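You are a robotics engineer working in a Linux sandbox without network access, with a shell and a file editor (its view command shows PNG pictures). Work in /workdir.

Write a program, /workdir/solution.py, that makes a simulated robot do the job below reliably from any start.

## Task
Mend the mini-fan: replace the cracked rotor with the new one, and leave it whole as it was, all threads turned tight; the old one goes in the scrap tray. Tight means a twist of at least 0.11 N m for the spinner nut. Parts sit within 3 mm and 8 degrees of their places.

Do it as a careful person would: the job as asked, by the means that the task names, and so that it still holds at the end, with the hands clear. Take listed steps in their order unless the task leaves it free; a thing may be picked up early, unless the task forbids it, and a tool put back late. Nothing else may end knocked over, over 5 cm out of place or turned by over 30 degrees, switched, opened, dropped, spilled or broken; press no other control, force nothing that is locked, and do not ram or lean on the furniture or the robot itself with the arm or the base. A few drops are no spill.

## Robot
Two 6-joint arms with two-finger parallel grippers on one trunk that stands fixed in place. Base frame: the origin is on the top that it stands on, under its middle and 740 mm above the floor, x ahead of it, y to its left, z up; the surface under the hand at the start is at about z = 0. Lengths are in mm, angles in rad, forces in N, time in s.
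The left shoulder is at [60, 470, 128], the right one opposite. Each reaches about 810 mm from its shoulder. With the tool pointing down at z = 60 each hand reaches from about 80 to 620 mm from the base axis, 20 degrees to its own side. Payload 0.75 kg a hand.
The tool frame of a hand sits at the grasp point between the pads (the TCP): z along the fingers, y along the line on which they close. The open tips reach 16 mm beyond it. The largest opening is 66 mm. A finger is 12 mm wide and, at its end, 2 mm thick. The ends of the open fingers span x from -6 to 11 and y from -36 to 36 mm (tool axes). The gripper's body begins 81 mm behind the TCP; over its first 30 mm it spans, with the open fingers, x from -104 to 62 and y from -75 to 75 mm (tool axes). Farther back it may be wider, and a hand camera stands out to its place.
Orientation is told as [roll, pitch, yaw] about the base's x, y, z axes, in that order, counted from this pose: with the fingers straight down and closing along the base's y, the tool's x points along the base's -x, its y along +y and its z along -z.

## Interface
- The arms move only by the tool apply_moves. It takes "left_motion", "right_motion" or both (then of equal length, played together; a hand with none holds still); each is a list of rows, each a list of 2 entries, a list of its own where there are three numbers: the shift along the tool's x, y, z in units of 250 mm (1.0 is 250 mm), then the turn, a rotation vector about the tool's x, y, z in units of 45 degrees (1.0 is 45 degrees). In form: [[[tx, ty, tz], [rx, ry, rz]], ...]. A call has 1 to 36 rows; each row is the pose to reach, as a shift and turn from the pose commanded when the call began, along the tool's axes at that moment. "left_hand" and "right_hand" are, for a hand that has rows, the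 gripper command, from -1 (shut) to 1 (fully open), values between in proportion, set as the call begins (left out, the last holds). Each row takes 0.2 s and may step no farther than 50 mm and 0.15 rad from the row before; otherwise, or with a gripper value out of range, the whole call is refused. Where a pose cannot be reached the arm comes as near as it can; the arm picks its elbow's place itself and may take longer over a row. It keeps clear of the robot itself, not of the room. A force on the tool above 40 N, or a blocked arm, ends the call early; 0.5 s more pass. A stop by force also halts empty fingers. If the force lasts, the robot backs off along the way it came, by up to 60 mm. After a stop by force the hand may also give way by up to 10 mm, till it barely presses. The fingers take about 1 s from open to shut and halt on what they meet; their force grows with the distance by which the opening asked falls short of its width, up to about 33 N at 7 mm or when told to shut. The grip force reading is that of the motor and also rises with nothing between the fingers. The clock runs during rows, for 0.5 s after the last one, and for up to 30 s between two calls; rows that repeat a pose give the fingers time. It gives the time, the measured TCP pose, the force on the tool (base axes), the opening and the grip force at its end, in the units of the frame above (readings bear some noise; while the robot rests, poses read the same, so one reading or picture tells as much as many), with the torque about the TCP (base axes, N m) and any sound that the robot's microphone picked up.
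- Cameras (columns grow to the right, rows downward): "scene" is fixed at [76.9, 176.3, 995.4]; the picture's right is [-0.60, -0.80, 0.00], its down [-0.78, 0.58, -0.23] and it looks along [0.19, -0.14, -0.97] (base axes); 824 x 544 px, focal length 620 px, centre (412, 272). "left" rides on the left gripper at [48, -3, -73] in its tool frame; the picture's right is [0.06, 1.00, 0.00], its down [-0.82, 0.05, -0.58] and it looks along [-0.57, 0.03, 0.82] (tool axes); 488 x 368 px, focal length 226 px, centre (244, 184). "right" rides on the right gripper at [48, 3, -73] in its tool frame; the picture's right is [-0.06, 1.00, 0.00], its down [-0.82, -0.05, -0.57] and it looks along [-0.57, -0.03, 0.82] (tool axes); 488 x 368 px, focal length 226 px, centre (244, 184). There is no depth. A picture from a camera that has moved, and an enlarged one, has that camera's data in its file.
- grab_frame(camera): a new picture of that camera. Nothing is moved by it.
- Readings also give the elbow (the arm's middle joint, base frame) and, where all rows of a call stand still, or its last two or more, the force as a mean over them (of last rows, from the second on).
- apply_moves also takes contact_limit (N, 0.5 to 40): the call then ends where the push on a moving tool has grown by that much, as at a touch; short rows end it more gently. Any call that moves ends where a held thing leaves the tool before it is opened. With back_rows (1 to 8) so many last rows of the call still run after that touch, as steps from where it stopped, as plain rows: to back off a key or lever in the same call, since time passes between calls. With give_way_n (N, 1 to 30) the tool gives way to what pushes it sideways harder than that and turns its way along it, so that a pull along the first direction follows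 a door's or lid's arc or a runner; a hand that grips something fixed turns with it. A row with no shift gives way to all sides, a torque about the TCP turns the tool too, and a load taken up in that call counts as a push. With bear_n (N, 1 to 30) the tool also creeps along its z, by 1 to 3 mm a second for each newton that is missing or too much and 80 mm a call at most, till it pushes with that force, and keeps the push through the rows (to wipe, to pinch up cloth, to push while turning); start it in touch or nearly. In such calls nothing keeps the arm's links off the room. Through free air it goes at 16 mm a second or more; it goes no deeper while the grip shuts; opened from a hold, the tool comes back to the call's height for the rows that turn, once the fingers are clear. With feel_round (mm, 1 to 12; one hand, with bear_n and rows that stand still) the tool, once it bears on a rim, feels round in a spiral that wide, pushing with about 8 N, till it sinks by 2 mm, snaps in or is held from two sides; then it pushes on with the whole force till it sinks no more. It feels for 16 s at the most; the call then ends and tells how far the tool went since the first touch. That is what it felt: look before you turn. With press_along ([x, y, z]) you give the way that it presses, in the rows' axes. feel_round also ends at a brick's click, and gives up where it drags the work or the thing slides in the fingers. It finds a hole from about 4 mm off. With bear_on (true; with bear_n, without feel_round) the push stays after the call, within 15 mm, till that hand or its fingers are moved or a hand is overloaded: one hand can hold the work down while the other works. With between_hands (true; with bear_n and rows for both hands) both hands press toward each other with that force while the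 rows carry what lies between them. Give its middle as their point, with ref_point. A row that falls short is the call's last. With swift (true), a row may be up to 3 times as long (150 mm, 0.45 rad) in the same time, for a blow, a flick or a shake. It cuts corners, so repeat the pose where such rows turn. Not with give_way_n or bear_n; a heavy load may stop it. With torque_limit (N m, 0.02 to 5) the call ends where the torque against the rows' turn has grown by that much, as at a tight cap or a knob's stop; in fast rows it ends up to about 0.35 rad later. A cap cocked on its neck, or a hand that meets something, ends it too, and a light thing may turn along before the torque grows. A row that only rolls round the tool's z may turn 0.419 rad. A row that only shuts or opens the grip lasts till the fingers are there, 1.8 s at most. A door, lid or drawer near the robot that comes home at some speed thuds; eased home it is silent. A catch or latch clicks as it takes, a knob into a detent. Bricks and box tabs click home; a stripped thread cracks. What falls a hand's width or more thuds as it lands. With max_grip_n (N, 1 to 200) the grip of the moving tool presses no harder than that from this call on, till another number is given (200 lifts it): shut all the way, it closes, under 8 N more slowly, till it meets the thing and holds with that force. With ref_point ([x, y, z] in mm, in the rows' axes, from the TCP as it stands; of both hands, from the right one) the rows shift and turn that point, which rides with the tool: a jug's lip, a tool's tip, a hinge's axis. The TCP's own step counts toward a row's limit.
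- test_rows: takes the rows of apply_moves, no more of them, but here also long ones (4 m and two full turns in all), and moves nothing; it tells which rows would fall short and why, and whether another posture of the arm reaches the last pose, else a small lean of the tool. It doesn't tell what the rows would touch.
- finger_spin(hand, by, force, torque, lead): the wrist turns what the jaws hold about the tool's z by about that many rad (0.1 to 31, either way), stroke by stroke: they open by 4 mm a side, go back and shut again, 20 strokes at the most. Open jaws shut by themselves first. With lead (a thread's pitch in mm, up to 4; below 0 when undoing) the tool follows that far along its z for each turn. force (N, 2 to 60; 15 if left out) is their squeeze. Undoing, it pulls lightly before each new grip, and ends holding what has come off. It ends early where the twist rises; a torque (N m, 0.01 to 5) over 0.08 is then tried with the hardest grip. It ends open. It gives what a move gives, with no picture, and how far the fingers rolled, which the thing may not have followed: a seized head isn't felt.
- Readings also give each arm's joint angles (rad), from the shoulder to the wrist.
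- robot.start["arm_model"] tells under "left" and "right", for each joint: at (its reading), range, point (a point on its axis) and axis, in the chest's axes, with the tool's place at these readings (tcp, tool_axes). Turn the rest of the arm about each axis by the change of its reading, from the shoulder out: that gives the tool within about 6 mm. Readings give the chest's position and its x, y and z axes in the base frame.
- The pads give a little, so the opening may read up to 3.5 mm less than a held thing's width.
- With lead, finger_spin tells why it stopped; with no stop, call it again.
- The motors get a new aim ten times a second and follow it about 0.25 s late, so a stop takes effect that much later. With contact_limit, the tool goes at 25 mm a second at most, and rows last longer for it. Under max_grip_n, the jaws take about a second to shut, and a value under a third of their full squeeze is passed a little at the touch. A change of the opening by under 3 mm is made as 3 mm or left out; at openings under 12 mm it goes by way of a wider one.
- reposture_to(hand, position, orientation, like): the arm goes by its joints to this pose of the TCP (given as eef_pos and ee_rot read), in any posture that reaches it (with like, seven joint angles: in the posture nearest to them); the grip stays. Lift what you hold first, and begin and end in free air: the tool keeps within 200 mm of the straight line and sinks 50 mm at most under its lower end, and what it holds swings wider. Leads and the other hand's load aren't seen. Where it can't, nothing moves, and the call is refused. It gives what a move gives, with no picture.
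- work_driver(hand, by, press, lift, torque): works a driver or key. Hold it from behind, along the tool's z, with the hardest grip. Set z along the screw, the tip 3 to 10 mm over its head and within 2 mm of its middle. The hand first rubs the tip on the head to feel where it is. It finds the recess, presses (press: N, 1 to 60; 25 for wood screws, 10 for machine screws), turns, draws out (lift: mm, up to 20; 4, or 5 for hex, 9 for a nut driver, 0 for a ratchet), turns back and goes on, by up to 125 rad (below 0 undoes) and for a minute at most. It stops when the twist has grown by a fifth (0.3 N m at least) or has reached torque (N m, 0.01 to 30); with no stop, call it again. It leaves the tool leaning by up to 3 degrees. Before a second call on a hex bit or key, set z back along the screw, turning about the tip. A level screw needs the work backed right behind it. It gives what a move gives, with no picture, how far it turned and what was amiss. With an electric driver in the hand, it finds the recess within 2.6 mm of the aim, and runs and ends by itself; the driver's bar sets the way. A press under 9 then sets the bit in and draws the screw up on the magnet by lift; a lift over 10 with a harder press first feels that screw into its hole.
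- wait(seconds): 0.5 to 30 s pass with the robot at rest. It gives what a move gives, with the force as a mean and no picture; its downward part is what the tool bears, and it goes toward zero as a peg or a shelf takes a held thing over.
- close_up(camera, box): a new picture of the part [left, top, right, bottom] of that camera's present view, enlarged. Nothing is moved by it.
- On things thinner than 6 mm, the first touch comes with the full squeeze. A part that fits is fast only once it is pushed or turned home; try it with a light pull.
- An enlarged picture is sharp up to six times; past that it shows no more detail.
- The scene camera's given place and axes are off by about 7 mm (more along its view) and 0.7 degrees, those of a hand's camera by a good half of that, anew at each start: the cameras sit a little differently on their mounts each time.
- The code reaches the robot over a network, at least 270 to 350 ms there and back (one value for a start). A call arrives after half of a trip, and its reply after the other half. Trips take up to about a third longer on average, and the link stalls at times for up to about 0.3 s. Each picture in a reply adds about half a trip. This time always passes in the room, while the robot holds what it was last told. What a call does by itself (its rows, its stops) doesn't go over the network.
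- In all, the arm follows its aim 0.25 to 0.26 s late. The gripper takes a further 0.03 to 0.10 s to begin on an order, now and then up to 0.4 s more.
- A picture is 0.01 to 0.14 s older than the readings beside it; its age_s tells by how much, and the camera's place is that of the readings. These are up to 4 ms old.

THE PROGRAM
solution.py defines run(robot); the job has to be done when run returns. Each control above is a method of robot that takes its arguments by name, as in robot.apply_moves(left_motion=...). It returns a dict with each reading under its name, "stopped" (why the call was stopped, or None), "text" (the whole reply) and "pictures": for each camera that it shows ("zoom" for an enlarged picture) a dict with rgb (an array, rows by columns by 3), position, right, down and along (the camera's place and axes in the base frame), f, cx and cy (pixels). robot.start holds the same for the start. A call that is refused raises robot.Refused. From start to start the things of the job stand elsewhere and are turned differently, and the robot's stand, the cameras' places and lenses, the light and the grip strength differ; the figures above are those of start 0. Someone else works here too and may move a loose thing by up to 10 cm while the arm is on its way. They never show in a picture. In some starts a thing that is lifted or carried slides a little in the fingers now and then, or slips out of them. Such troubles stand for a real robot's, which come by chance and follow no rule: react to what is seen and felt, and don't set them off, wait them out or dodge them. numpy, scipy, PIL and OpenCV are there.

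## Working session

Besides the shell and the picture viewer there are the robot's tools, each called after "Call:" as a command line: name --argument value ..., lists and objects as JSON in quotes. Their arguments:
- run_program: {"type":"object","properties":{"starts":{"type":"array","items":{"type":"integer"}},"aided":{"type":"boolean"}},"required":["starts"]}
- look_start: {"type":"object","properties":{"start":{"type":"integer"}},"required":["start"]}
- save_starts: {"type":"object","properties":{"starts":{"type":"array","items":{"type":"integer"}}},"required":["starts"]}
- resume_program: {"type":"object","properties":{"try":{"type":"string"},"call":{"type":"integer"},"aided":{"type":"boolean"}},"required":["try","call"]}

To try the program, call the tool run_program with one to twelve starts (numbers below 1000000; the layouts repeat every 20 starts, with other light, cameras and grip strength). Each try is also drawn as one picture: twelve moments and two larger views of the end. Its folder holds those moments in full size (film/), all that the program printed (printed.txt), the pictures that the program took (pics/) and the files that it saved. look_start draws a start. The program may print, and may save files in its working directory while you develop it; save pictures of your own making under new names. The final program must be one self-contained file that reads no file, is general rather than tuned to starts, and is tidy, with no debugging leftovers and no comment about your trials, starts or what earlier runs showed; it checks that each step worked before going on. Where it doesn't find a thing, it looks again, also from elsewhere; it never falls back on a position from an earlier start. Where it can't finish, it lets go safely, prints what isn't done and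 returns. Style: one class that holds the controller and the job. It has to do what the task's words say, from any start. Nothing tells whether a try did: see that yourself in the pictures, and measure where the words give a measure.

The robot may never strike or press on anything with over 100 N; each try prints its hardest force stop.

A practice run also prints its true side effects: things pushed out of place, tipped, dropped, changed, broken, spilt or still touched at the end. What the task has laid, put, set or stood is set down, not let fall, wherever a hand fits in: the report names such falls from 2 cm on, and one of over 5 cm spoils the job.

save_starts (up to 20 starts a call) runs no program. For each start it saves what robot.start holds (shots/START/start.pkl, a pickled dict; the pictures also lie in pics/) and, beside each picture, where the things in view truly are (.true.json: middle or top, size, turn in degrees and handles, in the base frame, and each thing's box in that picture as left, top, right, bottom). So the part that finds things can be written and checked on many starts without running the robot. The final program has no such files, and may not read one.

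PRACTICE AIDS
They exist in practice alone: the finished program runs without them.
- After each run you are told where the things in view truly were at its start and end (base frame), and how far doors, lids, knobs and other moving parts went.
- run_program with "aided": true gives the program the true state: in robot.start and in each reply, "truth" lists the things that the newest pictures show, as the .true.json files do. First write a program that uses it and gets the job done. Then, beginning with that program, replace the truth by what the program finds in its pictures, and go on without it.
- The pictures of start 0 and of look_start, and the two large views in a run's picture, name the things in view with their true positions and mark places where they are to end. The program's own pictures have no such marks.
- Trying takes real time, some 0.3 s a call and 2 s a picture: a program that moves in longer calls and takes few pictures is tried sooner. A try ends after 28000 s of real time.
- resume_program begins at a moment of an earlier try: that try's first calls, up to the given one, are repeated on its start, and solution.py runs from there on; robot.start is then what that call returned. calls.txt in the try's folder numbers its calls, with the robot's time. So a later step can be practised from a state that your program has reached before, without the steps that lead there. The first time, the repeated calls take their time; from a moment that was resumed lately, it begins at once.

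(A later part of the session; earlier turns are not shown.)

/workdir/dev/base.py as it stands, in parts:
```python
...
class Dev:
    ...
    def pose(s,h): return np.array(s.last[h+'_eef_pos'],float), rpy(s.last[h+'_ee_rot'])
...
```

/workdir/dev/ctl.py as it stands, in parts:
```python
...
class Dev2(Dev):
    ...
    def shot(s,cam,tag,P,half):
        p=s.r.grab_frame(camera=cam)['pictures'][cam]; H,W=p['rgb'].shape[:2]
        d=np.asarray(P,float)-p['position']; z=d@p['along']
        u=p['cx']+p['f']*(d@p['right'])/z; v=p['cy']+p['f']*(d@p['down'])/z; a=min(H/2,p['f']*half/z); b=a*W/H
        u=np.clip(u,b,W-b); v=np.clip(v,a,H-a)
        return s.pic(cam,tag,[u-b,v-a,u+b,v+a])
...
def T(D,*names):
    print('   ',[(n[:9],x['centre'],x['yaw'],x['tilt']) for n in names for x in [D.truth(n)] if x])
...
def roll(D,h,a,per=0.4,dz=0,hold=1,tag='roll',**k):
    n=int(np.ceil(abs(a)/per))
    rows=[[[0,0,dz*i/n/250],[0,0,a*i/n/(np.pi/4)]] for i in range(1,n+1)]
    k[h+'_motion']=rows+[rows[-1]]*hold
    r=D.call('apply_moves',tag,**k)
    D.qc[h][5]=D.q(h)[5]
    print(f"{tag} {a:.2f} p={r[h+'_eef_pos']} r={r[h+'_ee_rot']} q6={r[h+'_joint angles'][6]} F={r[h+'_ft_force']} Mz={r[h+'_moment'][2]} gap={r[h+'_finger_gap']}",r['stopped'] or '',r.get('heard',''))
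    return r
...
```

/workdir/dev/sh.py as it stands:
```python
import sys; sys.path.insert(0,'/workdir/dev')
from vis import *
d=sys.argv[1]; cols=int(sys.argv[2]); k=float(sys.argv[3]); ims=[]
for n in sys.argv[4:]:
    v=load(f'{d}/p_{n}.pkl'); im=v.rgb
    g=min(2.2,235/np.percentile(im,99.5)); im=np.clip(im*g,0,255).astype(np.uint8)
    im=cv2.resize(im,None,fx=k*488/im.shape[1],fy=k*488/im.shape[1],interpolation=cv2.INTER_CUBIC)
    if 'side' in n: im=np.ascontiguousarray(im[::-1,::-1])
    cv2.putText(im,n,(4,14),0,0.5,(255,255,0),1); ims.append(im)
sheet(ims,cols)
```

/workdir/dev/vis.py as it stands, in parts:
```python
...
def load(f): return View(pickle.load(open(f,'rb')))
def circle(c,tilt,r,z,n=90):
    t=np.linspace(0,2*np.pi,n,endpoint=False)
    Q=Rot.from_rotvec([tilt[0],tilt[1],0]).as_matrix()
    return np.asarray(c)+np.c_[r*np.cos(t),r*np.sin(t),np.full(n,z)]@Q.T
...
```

View /tmp/v1.png

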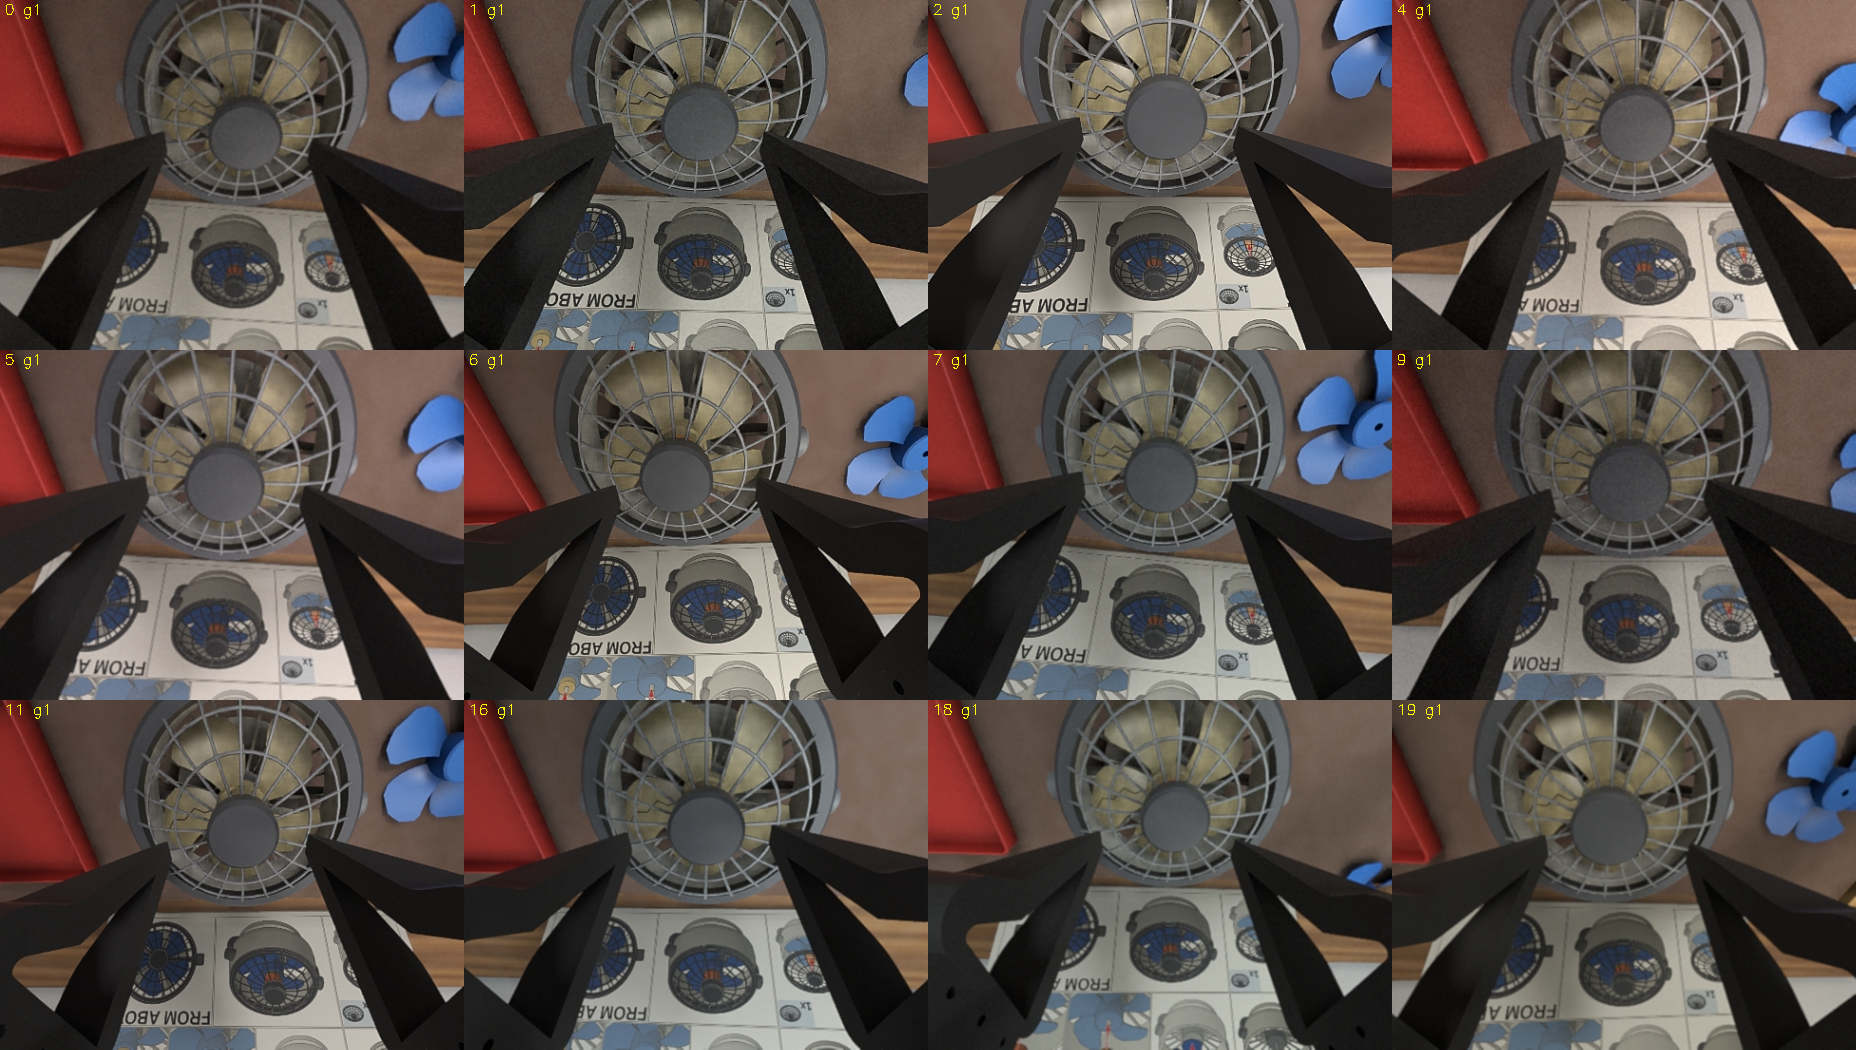

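View /tmp/v2.png

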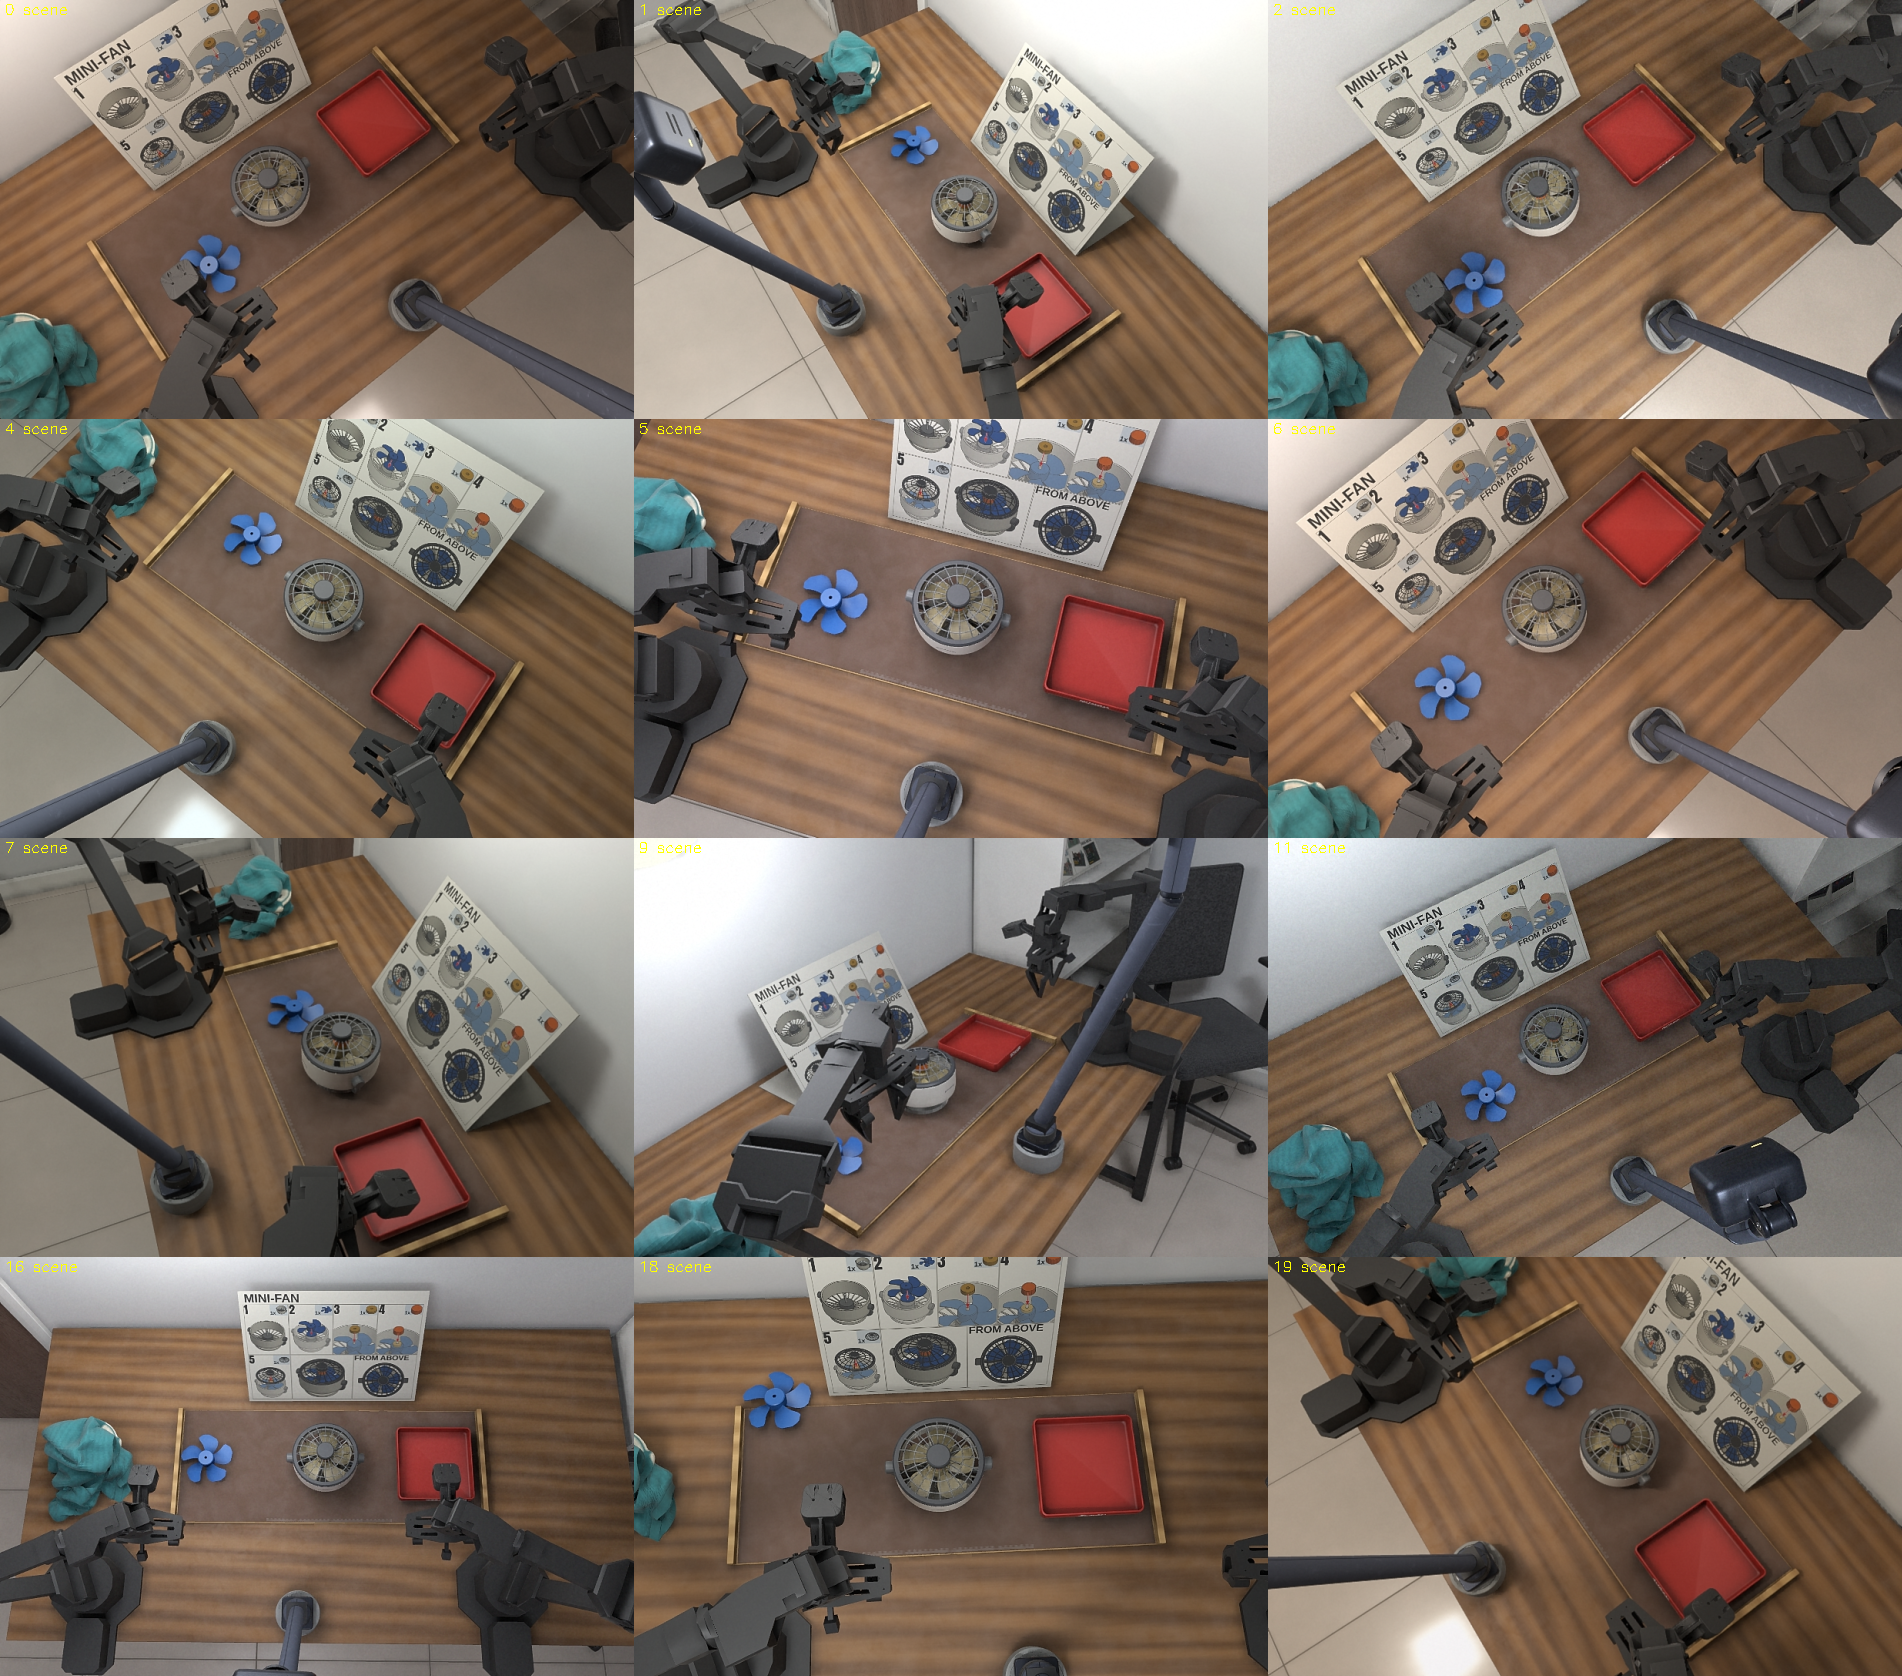

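```bash
cd /workdir && mkdir -p /tmp/m && for t in 010_start3/p_nut1 010_start3/p_nut1z 014_start3/p_heldnutz 014_start3/p_parknut 014_start3/p_col0z 014_start3/p_heldcolz 014_start3/p_parkcol 014_start3/p_rot0z 015_start3/p_heldrot 015_start3/p_heldrotz 015_start3/p_sh0 015_start3/p_sh0z; do cp runs/$t.pkl /tmp/m/; done; python3 dev/sh.py /tmp/m 4 1 nut1 nut1z heldnutz parknut col0z heldcolz parkcol rot0z heldrot heldrotz sh0 sh0z
```

```text
(no output)
```

View /tmp/v.png

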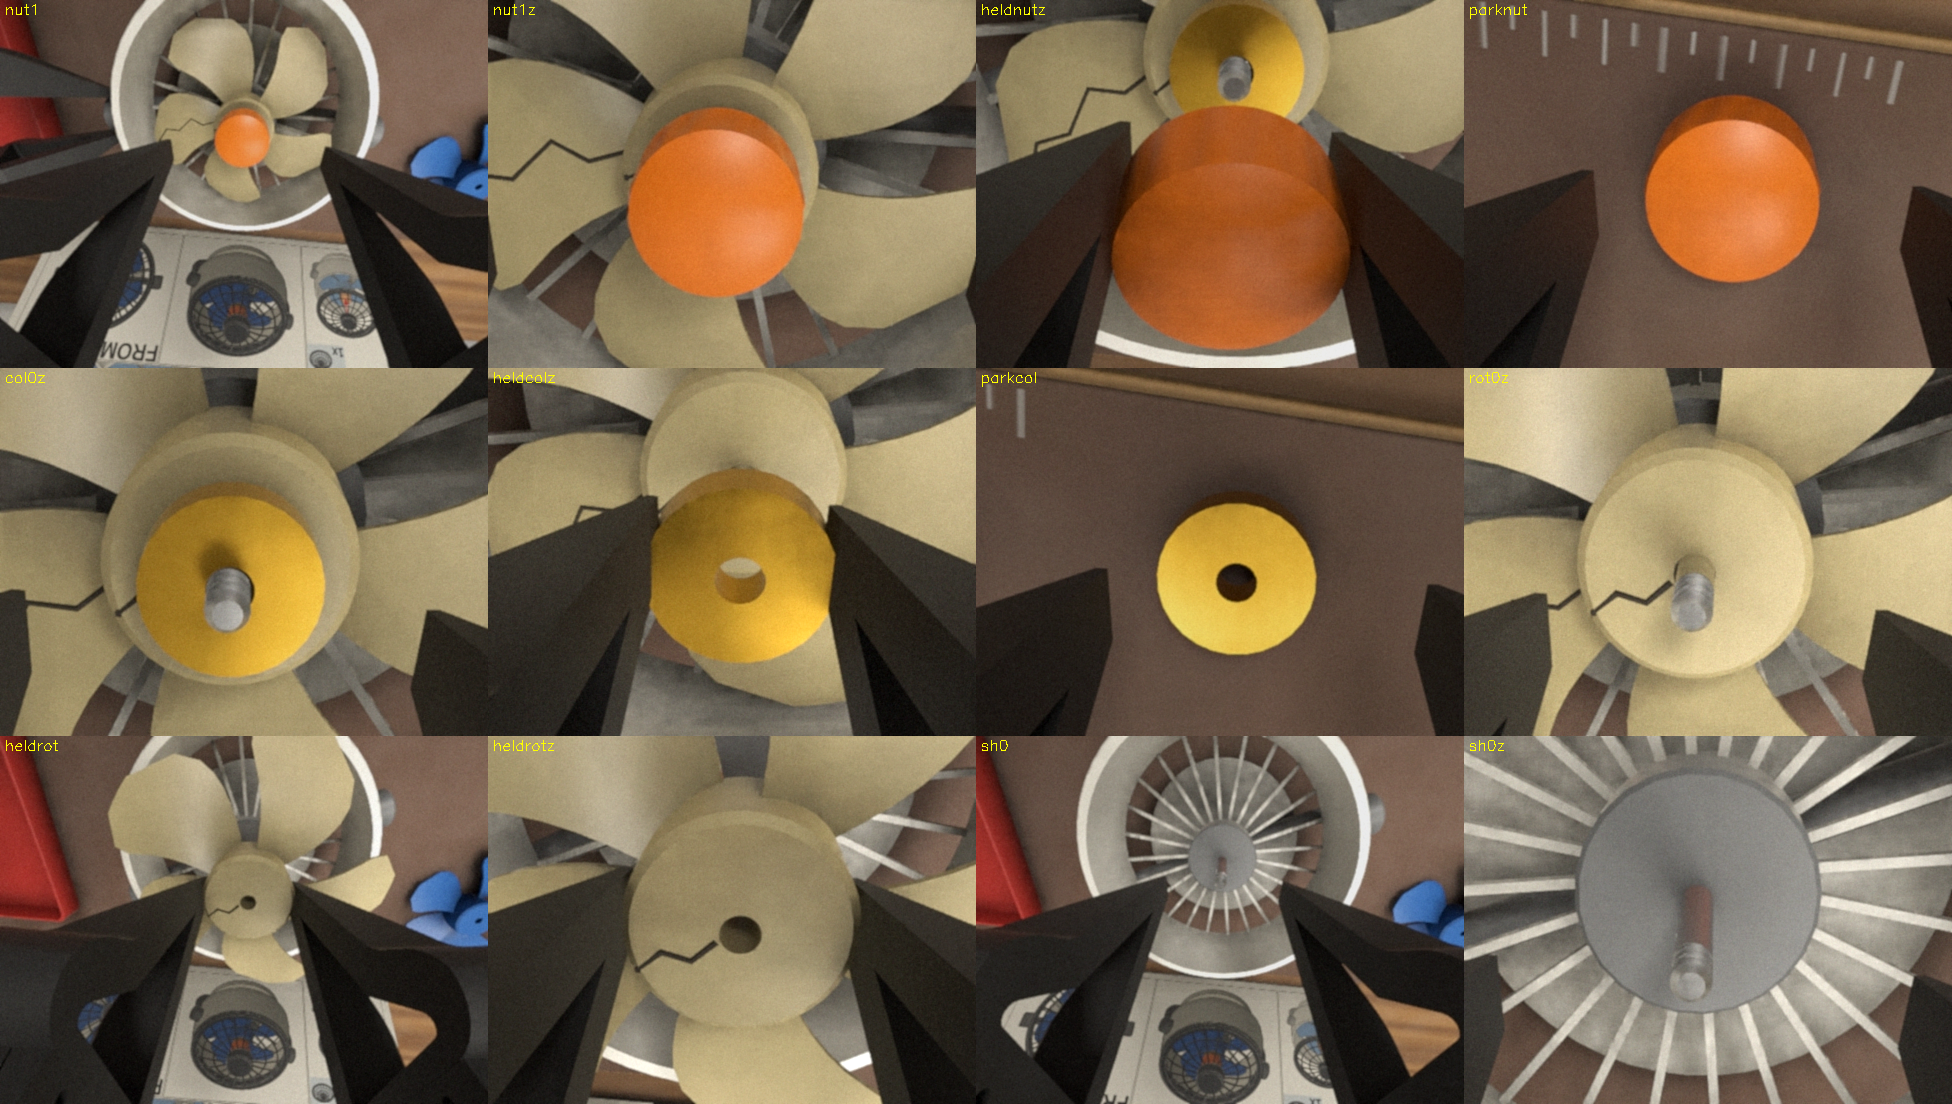

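```bash
cd /workdir && python3 - <<'E'
import json,glob,pickle,numpy as np
print(json.dumps(json.load(open(glob.glob('shots/3/*scene*.true.json')[0] if glob.glob('shots/3/*scene*.true.json') else glob.glob('shots/3/**/*scene*.true.json',recursive=True)[0])))[:2500])
for d in sorted(glob.glob('runs/016_*'),key=lambda x:int(x.split('start')[-1])):
    L=pickle.load(open(d+'/log.pkl','rb')); seen={}
    for n in('scene','new0','new1','tray0','g0','g1','side_h0'):
        t=pickle.load(open(f'{d}/p_{n}.pkl','rb'))['truth']; t=t['things'] if isinstance(t,dict) else t
        for x in t:
            if 'centre' in x:
                c=np.array(x['centre'])
                if x['name'] in seen and np.linalg.norm(seen[x['name']]-c)>3: print(d,n,x['name'],seen[x['name']],c)
                seen[x['name']]=c
    print(d,[round(pickle.load(open(f'{d}/p_{n}.pkl','rb'))['f']) for n in('scene','new0','tray0')],L[-1][3]['t'])
E
ls runs/016_start0/pics | head -8; cat runs/016_start0/calls.txt | head -8 | cut -c1-200
```

```text
{"time_s": 0.0, "things": [{"name": "new rotor", "centre": [399.0, 274.0, 20.0], "size": [126.0, 121.0, 24.0], "yaw": 93.0, "tilt": 0, "foot_top_z": [8.0, 32.0], "box": [203, 171, 282, 251]}, {"name": "brass collar", "centre": [355.0, 40.0, 92.0], "size": [26.0, 26.0, 8.0], "yaw": -90.0, "tilt": 0, "foot_top_z": [88.0, 96.0]}, {"name": "spinner nut", "centre": [355.0, 40.0, 104.0], "size": [30.0, 30.0, 16.0], "yaw": -90.0, "tilt": 0, "foot_top_z": [96.0, 113.0]}, {"name": "fan guard", "centre": [355.0, 40.0, 110.0], "size": [154.0, 154.0, 42.0], "yaw": -90.0, "tilt": 0, "foot_top_z": [89.0, 131.0], "box": [347, 193, 470, 311]}, {"name": "cracked rotor", "centre": [358.0, 40.0, 76.0], "size": [126.0, 121.0, 24.0], "yaw": -90.0, "tilt": 0, "foot_top_z": [64.0, 88.0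], "box": [363, 209, 458, 302]}, {"name": "scrap tray", "top": [355.0, -225.0, 12.0], "size": [174.0, 174.0], "yaw": -90.0}, {"name": "scrap tray", "centre": [355.0, -225.0, 22.0], "size": [180.0, 180.0, 28.0], "yaw": -90.0, "tilt": 0, "foot_top_z": [8.0, 36.0], "box": [527, 230, 672, 377]}, {"name": "mini-fan", "centre": [355.0, 40.0, 57.0], "size": [183.0, 154.0, 98.0], "yaw": -90.0, "tilt": 0, "foot_top_z": [8.0, 106.0], "box": [338, 203, 480, 318]}, {"name": "brown project board", "centre": [355.0, 30.0, 11.0], "size": [760.0, 290.0, 22.0], "yaw": -90.0, "tilt": 0, "foot_top_z": [0.0, 22.0], "box": [117, 146, 704, 425]}, {"name": "leaflet", "centre": [615.0, 30.0, 133.0], "size": [420.0, 193.0, 265.0], "yaw": -90.0, "tilt": 0, "foot_top_z": [0.0, 265.0], "box": [288, 0, 641, 184]}]}
runs/016_start0 [620, 226, 226] 40.1
runs/016_start1 new1 new rotor [382. 305.  20.] [314. 287.  20.]
runs/016_start1 [747, 226, 226] 42.6
runs/016_start2 [628, 226, 226] 41.6
runs/016_start4 [647, 226, 226] 44.0
runs/016_start5 [747, 226, 226] 39.0
runs/016_start6 [683, 226, 226] 41.7
runs/016_start7 [747, 226, 226] 41.6
runs/016_start9 [747, 226, 226] 41.3
runs/016_start11 [747, 226, 226] 42.5
runs/016_start16 [747, 226, 226] 41.0
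runs/016_start18 [747, 226, 226] 43.1
runs/016_start19 [654, 226, 226] 40.3
000_left.json
000_left.png
000_right.json
000_right.png
000_scene.json
000_scene.png
002_zoom.json
002_zoom.png
1 1.9 s apply_moves
2 2.1 s close_up
3 3.9 s apply_moves
4 4.2 s close_up
5 5.9 s apply_moves
6 8.6 s apply_moves
7 8.8 s close_up
8 10.6 s apply_moves
```

```bash
mkdir -p /workdir/src && cd /workdir && cat > src/a_head.py <<'E'
"""Mends the mini-fan: guard, nut, collar and cracked rotor off; new rotor, collar, nut and guard on.

One hand steadies the fan by a pivot knob while the other works on the shaft. Every part is found
with the hand's own camera by fitting its circular edges, so the tool is aimed by what is seen and
not by the motors' readings alone. Lengths are in mm, angles in rad, forces in N.
"""
from types import SimpleNamespace as Bag

import cv2
import numpy as np
from scipy.spatial.transform import Rotation

UP = np.array([0.0, 0.0, 1.0])
DOWN = np.diag([-1.0, 1.0, -1.0])  # tool axes with the fingers straight down
SIDE = {"left": 1, "right": -1}


# ---------------------------------------------------------------- geometry

def unit(v):
    return v / np.maximum(np.linalg.norm(v, axis=-1, keepdims=True), 1e-12)


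def length(v):
    return float(np.linalg.norm(v))


def turn(vector):
    return Rotation.from_rotvec(vector).as_matrix()


def turn_vector(matrix):
    return Rotation.from_matrix(matrix).as_rotvec()


def swing(a, b):
    """The shortest rotation that takes direction a to direction b."""
    axis = np.cross(a, b)
    return turn(unit(axis) * np.arctan2(length(axis), a @ b))


def at_height(point, z):
    return np.array([point[0], point[1], z], float)

E
cat > src/c_vision.py <<'E'

# ---------------------------------------------------------------- vision

def make_view(picture, position=None, axes=None):
    """A picture with its camera; `free` marks the pixels that the fingers don't hide."""
    if axes is None:
        position = np.array(picture["position"], float)
        axes = camera_axes(picture)
    rgb = cv2.GaussianBlur(np.asarray(picture["rgb"], np.float32), (0, 0), 0.9)
    return Bag(rgb=rgb, position=position, axes=axes, f=picture["f"], free=np.ones(rgb.shape[:2], np.uint8),
               centre=np.array([picture["cx"], picture["cy"]]) - 0.5)


def camera_axes(picture):
    return Rotation.from_matrix([picture["right"], picture["down"], picture["along"]]).as_matrix()


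def project(view, points):
    q = (points - view.position) @ view.axes.T
    return view.centre + view.f * q[..., :2] / np.maximum(q[..., 2:], 1.0)


def sample(image, pixels):
    pixels = pixels.astype(np.float32)
    return cv2.remap(image, pixels[..., 0], pixels[..., 1], cv2.INTER_LINEAR, borderValue=0)


def find_edges(view, model, pos, axes, reach):
    """Looks across each visible point of the model for the edges nearby.

    Gives their offsets in pixels, their weights, and how the offset changes with the pose.
    """
    points = pos + model["point"] @ axes.T
    normals = model["normal"] @ axes.T
    facing = np.sum(normals * unit(view.position - points), 1) * model["side"]
    pixels = project(view, points)
    keep = ((model["side"] == 0) | (facing > 0.05)) & (sample(view.free, pixels[None])[0] > 0)
    if keep.sum() < 6:
        return None
    points, normals, pixels = points[keep], normals[keep], pixels[keep]
    along = unit(project(view, points + 0.1 * model["tangent"][keep] @ axes.T) - pixels)
    across = np.c_[along[:, 1], -along[:, 0]]
    across *= np.sign(np.sum(across * (project(view, points + 0.1 * normals) - pixels), 1))[:, None]
    scale = np.median(view.f / np.maximum((points - view.position) @ view.axes[2], 1.0))
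    wire = max(1, round(0.9 * scale + 0.5))
    half = int(np.clip(reach * scale, 3, 80)) + 2
    grid = pixels[:, None] + np.arange(-half, half + 1.0)[:, None] * across[:, None]
    profile = sum(sample(view.rgb, grid + k * along[:, None]) for k in (-1.5, 0, 1.5)) / 3
    profile /= profile.mean((1, 2), keepdims=True) + 15
    step = (np.roll(profile, 1, 1) - np.roll(profile, -1, 1)) / 2
    grey = profile.mean(2)
    ridge = 0.2 * (2 * grey - np.roll(grey, wire, 1) - np.roll(grey, -wire, 1))
    ridge[:, :wire] = ridge[:, -wire:] = 0
    kind = model["kind"][keep, None]
    response = np.where(kind == TINTED, np.einsum("nmc,nc->nm", step, model["tint"][keep]),
                        np.where(kind == WIRE, ridge, np.sqrt((step ** 2).mean(2))))
    free = sample(view.free, grid) > 0
    free &= np.roll(free, 2, 1) & np.roll(free, -2, 1)
    free[:, 0] = free[:, -1] = False
    response = np.where(free, np.maximum(response, 0), 0)

    a, b, c = response[:, :-2], response[:, 1:-1], response[:, 2:]
    strength = np.where((b > a) & (b >= c) & (b > 0.012) & (a > 0) & (c > 0), b, 0)
    offset = np.arange(1 - half, half) + 0.5 * (a - c) / np.minimum(a - 2 * b + c, -1e-9)
    best = np.argsort(-strength, 1)[:, :4]
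    strength, offset = np.take_along_axis(strength, best, 1), np.take_along_axis(offset, best, 1)
    weight = strength / (strength + 0.03) * np.sqrt(strength / (strength[:, :1] + 1e-9))
    moves = [np.broadcast_to(e, points.shape) for e in np.eye(3)] + [np.cross(e, points - pos) for e in np.eye(3)]
    slope = np.stack([np.sum(across * (project(view, points + 1e-3 * m) - pixels), 1) for m in moves], 1) / 1e-3
    return Bag(offset=np.where(strength > 0, offset, 1e3), weight=weight, slope=slope,
               pixels=pixels, across=across, index=np.flatnonzero(keep))


def fit(views, model, pos, axes, spread, lean):
    """Fits the model's place and the lean of its z axis to the edges in the views.

    `spread` and `lean` say how far off the given pose may be. The score is the share of the
    visible outline that lies on an edge.
    """
    rng = np.random.default_rng(0)
    first_pos, first_axis = np.array(pos, float), axes[:, 2]
    pos = first_pos.copy()
    reach = 2 * spread + lean * np.abs(model["point"]).max()
    for round_ in range(7):
        edges = [e for e in (find_edges(v, model, pos, axes, reach) for v in views) if e]
        if sum((e.weight[:, 0] > 0).sum() for e in edges) < 12:
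            return Bag(pos=first_pos, axis=first_axis, score=0.0, count=0)
        basis = np.zeros((6, 5))
        basis[:3, :3], basis[3:, 3:] = np.eye(3) * spread, axes[:, :2] * lean
        offset, weight = np.vstack([e.offset for e in edges]), np.vstack([e.weight for e in edges])
        slope = np.vstack([e.slope for e in edges]) @ basis
        gone = np.r_[(pos - first_pos) / spread, np.cross(first_axis, axes[:, 2]) @ axes[:, :2] / lean]
        x, tolerance = np.zeros(5), 3.0 if round_ < 2 else 1.8
        if round_ < 2:
            picks = rng.choice(weight.size, (1200, 5), p=weight.ravel() / weight.sum(dtype=float))
            rows = slope[picks // 4].transpose(0, 2, 1)
            trials = np.linalg.solve(rows @ rows.transpose(0, 2, 1) + np.eye(5),
                                     rows @ offset.ravel()[picks][..., None] - gone[:, None])[..., 0]
            trials[0] = 0
            some = slice(None, None, 1 + len(slope) // 300)
            miss = ((trials @ slope[some].T)[..., None] - offset[some]).astype(np.float32)
            votes = (weight[some] * np.maximum(0, 1 - (miss / tolerance) ** 2)).max(2).sum(1)
            x = trials[np.argmax(votes * (1 - 0.01 * ((trials + gone) ** 2).sum(1)))]
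        for _ in range(6):
            miss = offset - (slope @ x)[:, None]
            trust = weight * np.maximum(0, 1 - (miss / tolerance) ** 2) ** 2
            chosen = np.arange(len(trust)), np.argmax(trust, 1)
            trust, miss = trust[chosen], miss[chosen]
            x = np.linalg.solve(slope.T @ (slope * trust[:, None]) + 2 * np.eye(5),
                                slope.T @ (trust * offset[chosen]) - 2 * gone)
        pos, axes = pos + (basis @ x)[:3], turn((basis @ x)[3:]) @ axes
        reach = max(0.35 * reach, 0.8)
    good = (trust > 0) & (np.abs(miss) < 1.1)
    return Bag(pos=pos, axis=axes[:, 2], score=good.mean(), count=good.sum())

E
cat > src/b_models.py <<'E'

# ---------------------------------------------------------------- the parts' outlines

TINTED, ANY, WIRE = range(3)  # an edge with a known change of colour, any edge, a thin bright line
NEAR, FAR = 1, -1  # a ring may show only on the side that faces the camera, or only on the other
LIGHTER, DARKER = (0.33, 0.33, 0.33), (-0.33, -0.33, -0.33)
ORANGE, GOLD, BLUE = (0.7, -0.35, -0.35), (0.25, 0.45, -0.7), (-0.6, 0.0, 0.6)


def curve(points, normals, tangents, edge, side=0):
    """`edge` is ANY, WIRE, or the colour that the inside has more of than the outside."""
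    n, tinted = len(points), isinstance(edge, tuple)
    return {"point": points, "normal": normals, "tangent": tangents, "side": np.full(n, side),
            "kind": np.full(n, TINTED if tinted else edge), "tint": np.tile(edge if tinted else LIGHTER, (n, 1))}


def ring(radius, z, edge, side=0):
    angles = np.linspace(0, 2 * np.pi, int(np.clip(5 * radius, 30, 150)), endpoint=False)
    normals = np.c_[np.cos(angles), np.sin(angles), 0 * angles]
    return curve(radius * normals + z * UP, normals, np.cross(UP, normals), edge, side)


def line(a, b, outward, edge):
    points = np.linspace(a, b, 20)
    return curve(points, np.tile(outward, (20, 1)), np.tile(unit(points[1] - points[0]), (20, 1)), edge)


def outline(*curves):
    return {key: np.concatenate([c[key] for c in curves]) for key in curves[0]}

E
cat > dev/lib.py <<'E'
import pickle,glob,sys,json
for _f in('a_head','b_models','c_vision'): exec(compile(open(f'/workdir/src/{_f}.py').read(),_f,'exec'))
np.set_printoptions(precision=2,suppress=True,linewidth=200)
def mount(h):
    s=SIDE[h]; return np.array([47.7,-2.8*s,-73.35]),Rotation.from_matrix([[.06*s,.998,0],[-.817,.049*s,-.575],[-.574,.0345*s,.818]]).as_matrix()
def load(f,dm=np.zeros(3),tool=False):
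    p=pickle.load(open(f,'rb')); h=p['cam']
    if h=='scene': v=make_view(p); v.p=p; return v
    m,C=mount(h); R=C.T@camera_axes(p); R=R.T; tcp=np.array(p['position'])-R@m
    v=make_view(p,m+dm,C) if tool else make_view(p,tcp+R@(m+dm),C@R.T)
    v.R=R; v.tcp=tcp; v.gap=p['state'][h+'_finger_gap']; v.h=h; v.p=p
    return v
def truth(v,name):
    t=v.p['truth']; t=t['things'] if isinstance(t,dict) else t
    for x in t:
        if x['name']==name and 'centre' in x: return x
def runs(pat): return sorted(glob.glob('/workdir/runs/'+pat),key=lambda x:(x.split('/')[-1][:3],int(x.split('start')[-1])))
def draw(v,model=None,pos=None,axes=None,k=1.0,text=''):
    g=min(2.2,235/np.percentile(v.rgb,99.5))
    im=cv2.resize(np.clip(v.rgb*g,0,255).astype(np.uint8),None,fx=k,fy=k,interpolation=cv2.INTER_CUBIC)
    fr=cv2.resize(v.free,im.shape[1::-1]); cv2.drawContours(im,cv2.findContours(fr,cv2.RETR_LIST,cv2.CHAIN_APPROX_SIMPLE)[0],-1,(0,200,255),1)
    if model is not None:
        if np.ndim(axes)==1: axes=swing(UP,axes)
        e=find_edges(v,model,pos,axes,1)
        if e:
            ok=((np.abs(e.offset)<1.1)&(e.weight>0)).any(1)
            for (u,x),o in zip((e.pixels+0.5)*k,ok): cv2.circle(im,(int(u),int(x)),1,(0,255,0) if o else (255,0,255),-1)
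    cv2.putText(im,text,(4,14),0,0.5,(255,255,0),1)
    return im
def sheet(ims,cols,f='/tmp/v.png'):
    h=max(i.shape[0] for i in ims); w=max(i.shape[1] for i in ims)
    W=np.zeros((h*((len(ims)+cols-1)//cols),w*cols,3),np.uint8)
    for k,i in enumerate(ims): W[(k//cols)*h:(k//cols)*h+i.shape[0],(k%cols)*w:(k%cols)*w+i.shape[1]]=i
    cv2.imwrite(f,W[...,::-1])
E
cat > dev/b1.py <<'E'
exec(open('/workdir/dev/lib.py').read())
from scipy.optimize import least_squares
# finger model: params
def fingers(gap,x):
    cs=[]
    for s in(1,-1):
        g=gap/2; P=lambda a,b,c:np.array([a,s*(g+b),c])
        t0,t1=P(6,0,16),P(-6,0,16)
        cs.append(line(t0+.15*(t1-t0),t0+.85*(t1-t0),[0,-s,0],DARKER))
        a,b=P(6,x[0],16),P(6+x[1],x[2],-4); cs.append(line(a+.1*(b-a),b,[1,0,0],DARKER))
        a,b=P(-6,x[3],16),P(-6-x[4],x[5],-14); cs.append(line(a+.1*(b-a),b,[0,-s,0],DARKER))
    return outline(*cs)
x=np.array([2,2.5,11,0,3.5,0.])
ims=[]
for d in runs('016_*')[:6]:
    for t in('left_f66','left_f36'):
        v=load(f'{d}/p_{t}.pkl',tool=True); M=fingers(v.gap,x)
        F=fit([v],M,np.zeros(3),np.eye(3),5,0.003); print(d[-8:],t,v.gap,F.pos,F.score)
        ims.append(draw(v,M,F.pos,np.eye(3),.95))
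sheet(ims,4)
E
python3 dev/b1.py
```

```text
6_start0 left_f66 65.9 [ 2.93  3.04 -1.65] 0.5929203539823009
6_start0 left_f36 35.9 [ 3.31  3.02 -1.51] 0.5486725663716814
6_start1 left_f66 65.9 [ 5.71 -3.39 -1.66] 0.6306306306306306
6_start1 left_f36 36.0 [ 7.39 -3.45 -1.27] 0.5625
6_start2 left_f66 66.0 [ 8.71 -0.98 -2.77] 0.5648148148148148
6_start2 left_f36 36.0 [10.92 -0.59 -3.53] 0.6388888888888888
6_start4 left_f66 66.0 [ 1.41 -1.54  1.49] 0.6982758620689655
6_start4 left_f36 36.0 [ 3.   -1.48  1.72] 0.49572649572649574
6_start5 left_f66 66.1 [ 5.84 -2.93 -6.28] 0.660377358490566
6_start5 left_f36 36.0 [ 7.93 -2.95 -6.19] 0.5794392523364486
6_start6 left_f66 66.0 [ 4.75 -2.5   2.36] 0.6956521739130435
6_start6 left_f36 36.0 [ 6.21 -2.48  2.64] 0.5391304347826087
```

View /tmp/v.png

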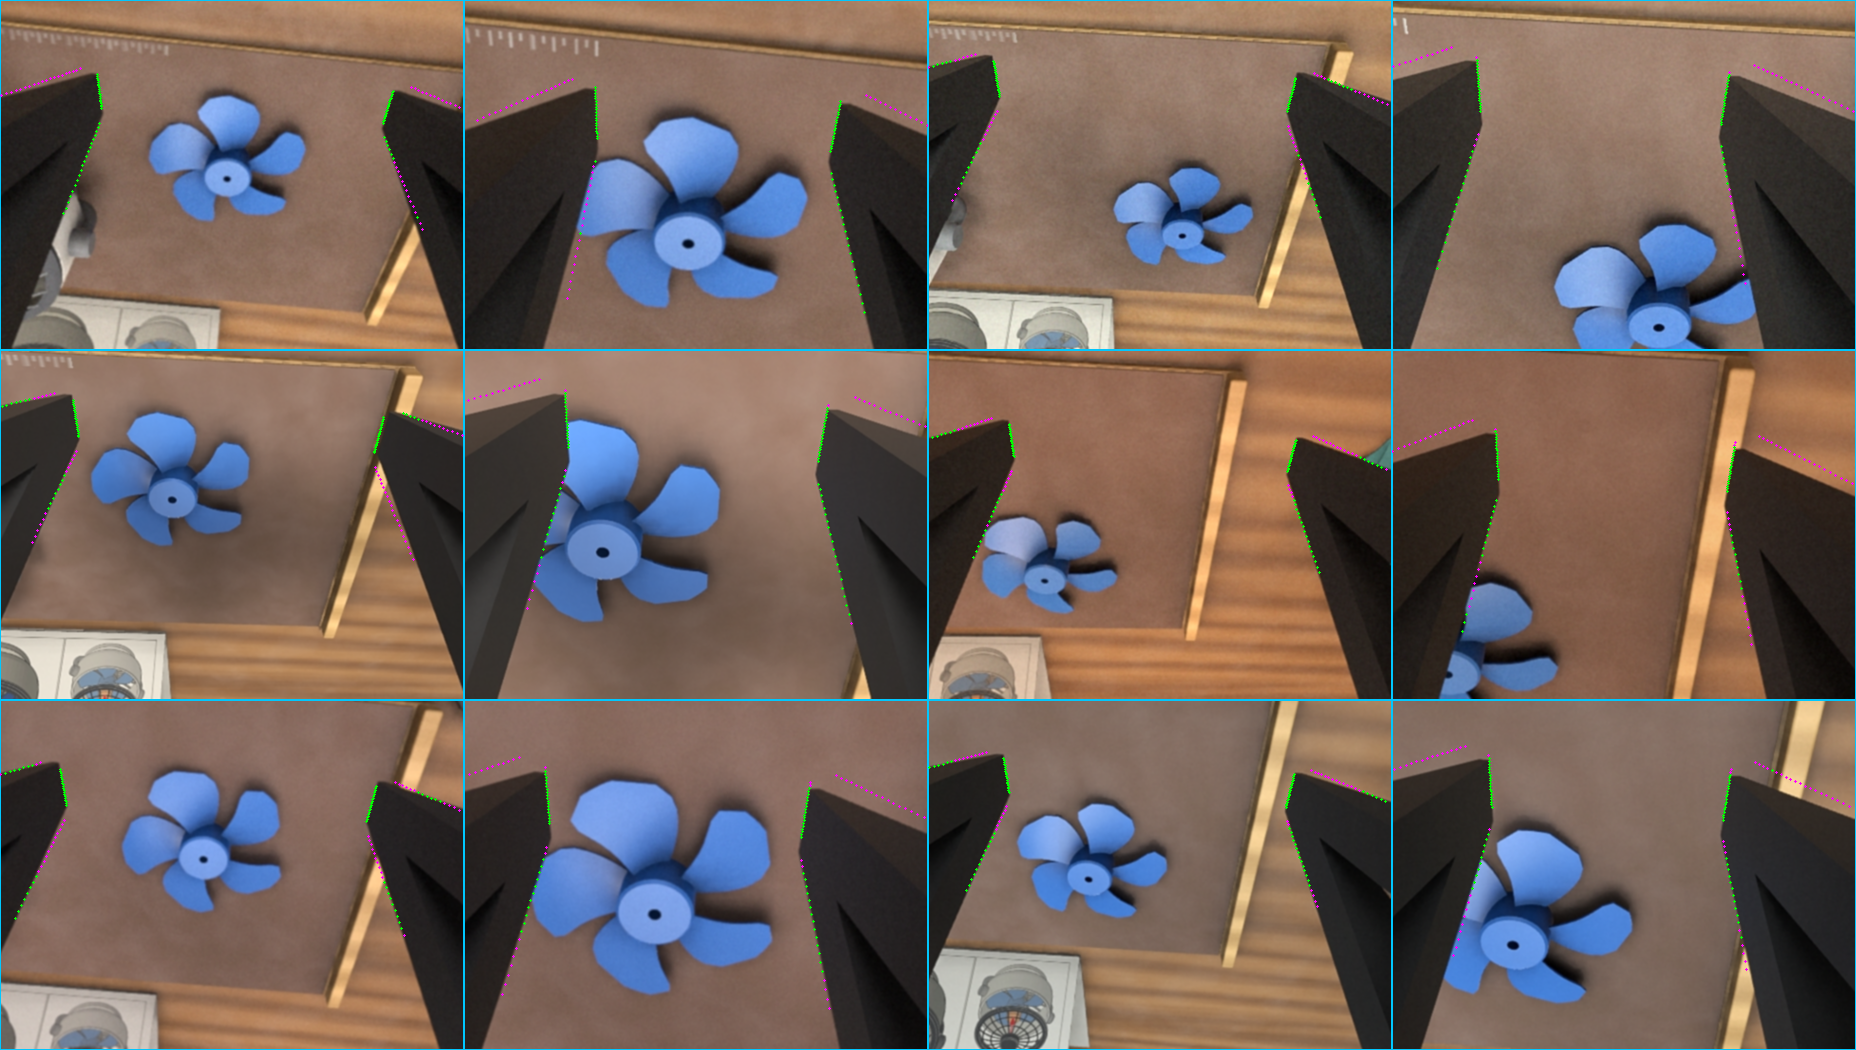

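```bash
cd /workdir && cat > dev/b2.py <<'E'
exec(open('/workdir/dev/lib.py').read())
from scipy.optimize import least_squares
def segs(gap,x,s):
    g=gap/2; P=lambda a,b,c:np.array([a,s*(g+b),c])
    return [(P(4,x[0],x[1]),P(-3,x[0],x[2]),[0,-s,0]),(P(x[3],x[4],14),P(x[5],x[6],-4),[1,0,0]),(P(x[7],x[8],12),P(x[9],x[10],-14),[0,-s,0])]
def fingers(gap,x): return outline(*[line(a,b,o,DARKER) for s in(1,-1) for a,b,o in segs(gap,x,s)])
x0=np.array([0,16,16,5,3,7,11,-6.5,0,-9.5,0.]); x=x0.copy()
G=[(d,h,[load(f'{d}/p_{h}_f{g}.pkl',tool=True) for g in(66,36)]) for d in runs('016_*') for h in('left','right')]
T=np.zeros((len(G),6))
for i,(d,h,V) in enumerate(G):
    F=fit(V[:1],fingers(V[0].gap,x),np.zeros(3),np.eye(3),5,0.003); T[i,:3]=F.pos
for it,reach in enumerate([3,2,1.5,1,.7,.5]):
    obs=[]
    for i,(d,h,V) in enumerate(G):
        for v in V:
            R=turn(T[i,3:]); e=find_edges(v,fingers(v.gap,x),T[i,:3]+(R-np.eye(3))@-v.position,R,reach); ok=e.weight[:,0]>.5
            obs.append((i,v,e.index[ok],(e.pixels+e.offset[:,:1]*e.across)[ok],e.across[ok]))
    def res(p,split=False):
        x=p[:11]; T=p[11:].reshape(-1,6); out=[]; M={}
        for i,v,idx,uv,n in obs:
            P=np.concatenate([np.linspace(a,b,20) for s in(1,-1) for a,b,o in segs(v.gap,x,s)])[idx]
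            P=T[i,:3]+v.position+(P-v.position)@turn(T[i,3:]).T
            out.append(np.sum((project(v,P)-uv)*n,1))
        if split: return out
        return np.concatenate(out+[(x-x0)/3*.5,(T[:,:3]/3).ravel()*.5,(T[:,3:]/.007).ravel()*.5])
    r=least_squares(res,np.r_[x,T.ravel()],loss='soft_l1',f_scale=.7,max_nfev=6,x_scale=np.r_[np.ones(11),np.tile([1,1,1,.003,.003,.003],len(G))])
    x=r.x[:11]; T=r.x[11:].reshape(-1,6); print(x,np.median(np.abs(r.fun)))
print(T[:,:3].mean(0),T[:,:3].std(0),np.degrees(T[:,3:].std(0)))
for (d,h,V),t in zip(G,T): print(d[-7:],h,t[:3],np.degrees(t[3:]))
pickle.dump((x,{(d,h):t for (d,h,V),t in zip(G,T)}),open('/tmp/fing.pkl','wb'))
E
time python3 dev/b2.py
```

```text
[ -0.05  15.88  15.95   4.6    2.77   8.57  11.69  -6.86   0.34 -10.12   0.5 ] 0.6174796597952202
[ -0.09  15.68  15.78   4.9    2.81   8.38  11.23  -7.15   0.51 -13.52   1.89] 0.3262452357344636
[ -0.1   15.78  15.9    5.27   2.91   8.98  10.46  -6.29   0.28 -15.43   2.79] 0.14647239361016298
[ -0.1   16.61  16.72   8.66   3.26  12.38  10.8   -3.25   0.32 -12.71   2.97] 0.13123657787551934
[ -0.1   16.18  15.61   8.55   3.14  12.41  10.32  -2.97   0.27 -12.47   2.93] 0.16843276017315512
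[ -0.1   16.27  15.37   8.54   3.08  12.35  10.4   -3.01   0.27 -12.53   2.94] 0.17517051772193315
[0.26 0.03 0.63] [3.55 3.19 6.03] [0.38 1.2  0.34]
_start0 left [-0.63  2.42 -1.72] [-0.32 -0.25 -0.11]
_start0 right [ 1.11  3.19 -0.6 ] [ 0.28  0.49 -0.33]
_start1 left [ 2.36 -2.92 -2.09] [0.28 0.36 0.04]
_start1 right [-2.47  7.03 -2.03] [-0.12  0.12 -0.21]
_start2 left [ 6.09  0.14 -3.92] [ 0.51  0.14 -0.06]
_start2 right [2.   0.14 0.49] [-0.19  0.54 -0.5 ]
_start4 left [-1.59 -0.26  1.33] [ 0.51 -0.19  0.49]
_start4 right [0.3  4.59 0.08] [-0.29  0.08 -0.15]
_start5 left [ 2.78 -2.95 -6.78] [-0.09  0.26  0.15]
_start5 right [-5.89 -4.1   5.86] [-0.45 -0.   -0.27]
_start6 left [ 1.9  -1.66  2.32] [ 0.25 -0.29  0.47]
_start6 right [ 7.64 -6.99 23.53] [-1.08 -5.84 -0.75]
_start7 left [ 2.92  0.05 -0.43] [ 0.53 -0.05  0.4 ]
_start7 right [ 0.98  4.01 -1.08] [-0.19  0.18  0.46]
_start9 left [-4.94 -2.6  -1.84] [0.21 0.02 0.58]
_start9 right [ 1.6   1.95 -6.03] [-0.02 -0.05 -0.24]
start11 left [ 5.15 -0.57 -9.53] [0.41 0.13 0.06]
start11 right [-3.97  1.66  2.68] [-0.45 -0.2  -0.17]
start16 left [-3.93 -4.47  0.52] [-0.02 -0.23  0.59]
start16 right [0.16 1.01 2.85] [-0.47  0.11  0.  ]
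start18 left [-4.89  4.02  7.37] [-0.11  0.08  0.  ]
start18 right [-0.4  -0.61  0.84] [-0.07 -0.37 -0.3 ]
start19 left [-3.51 -2.19 -0.21] [ 0.21 -0.06  0.08]
start19 right [ 3.45 -0.13  3.39] [-0.19  0.15 -0.1 ]
real	0m23.695s
user	0m30.256s
sys	0m0.248s
```

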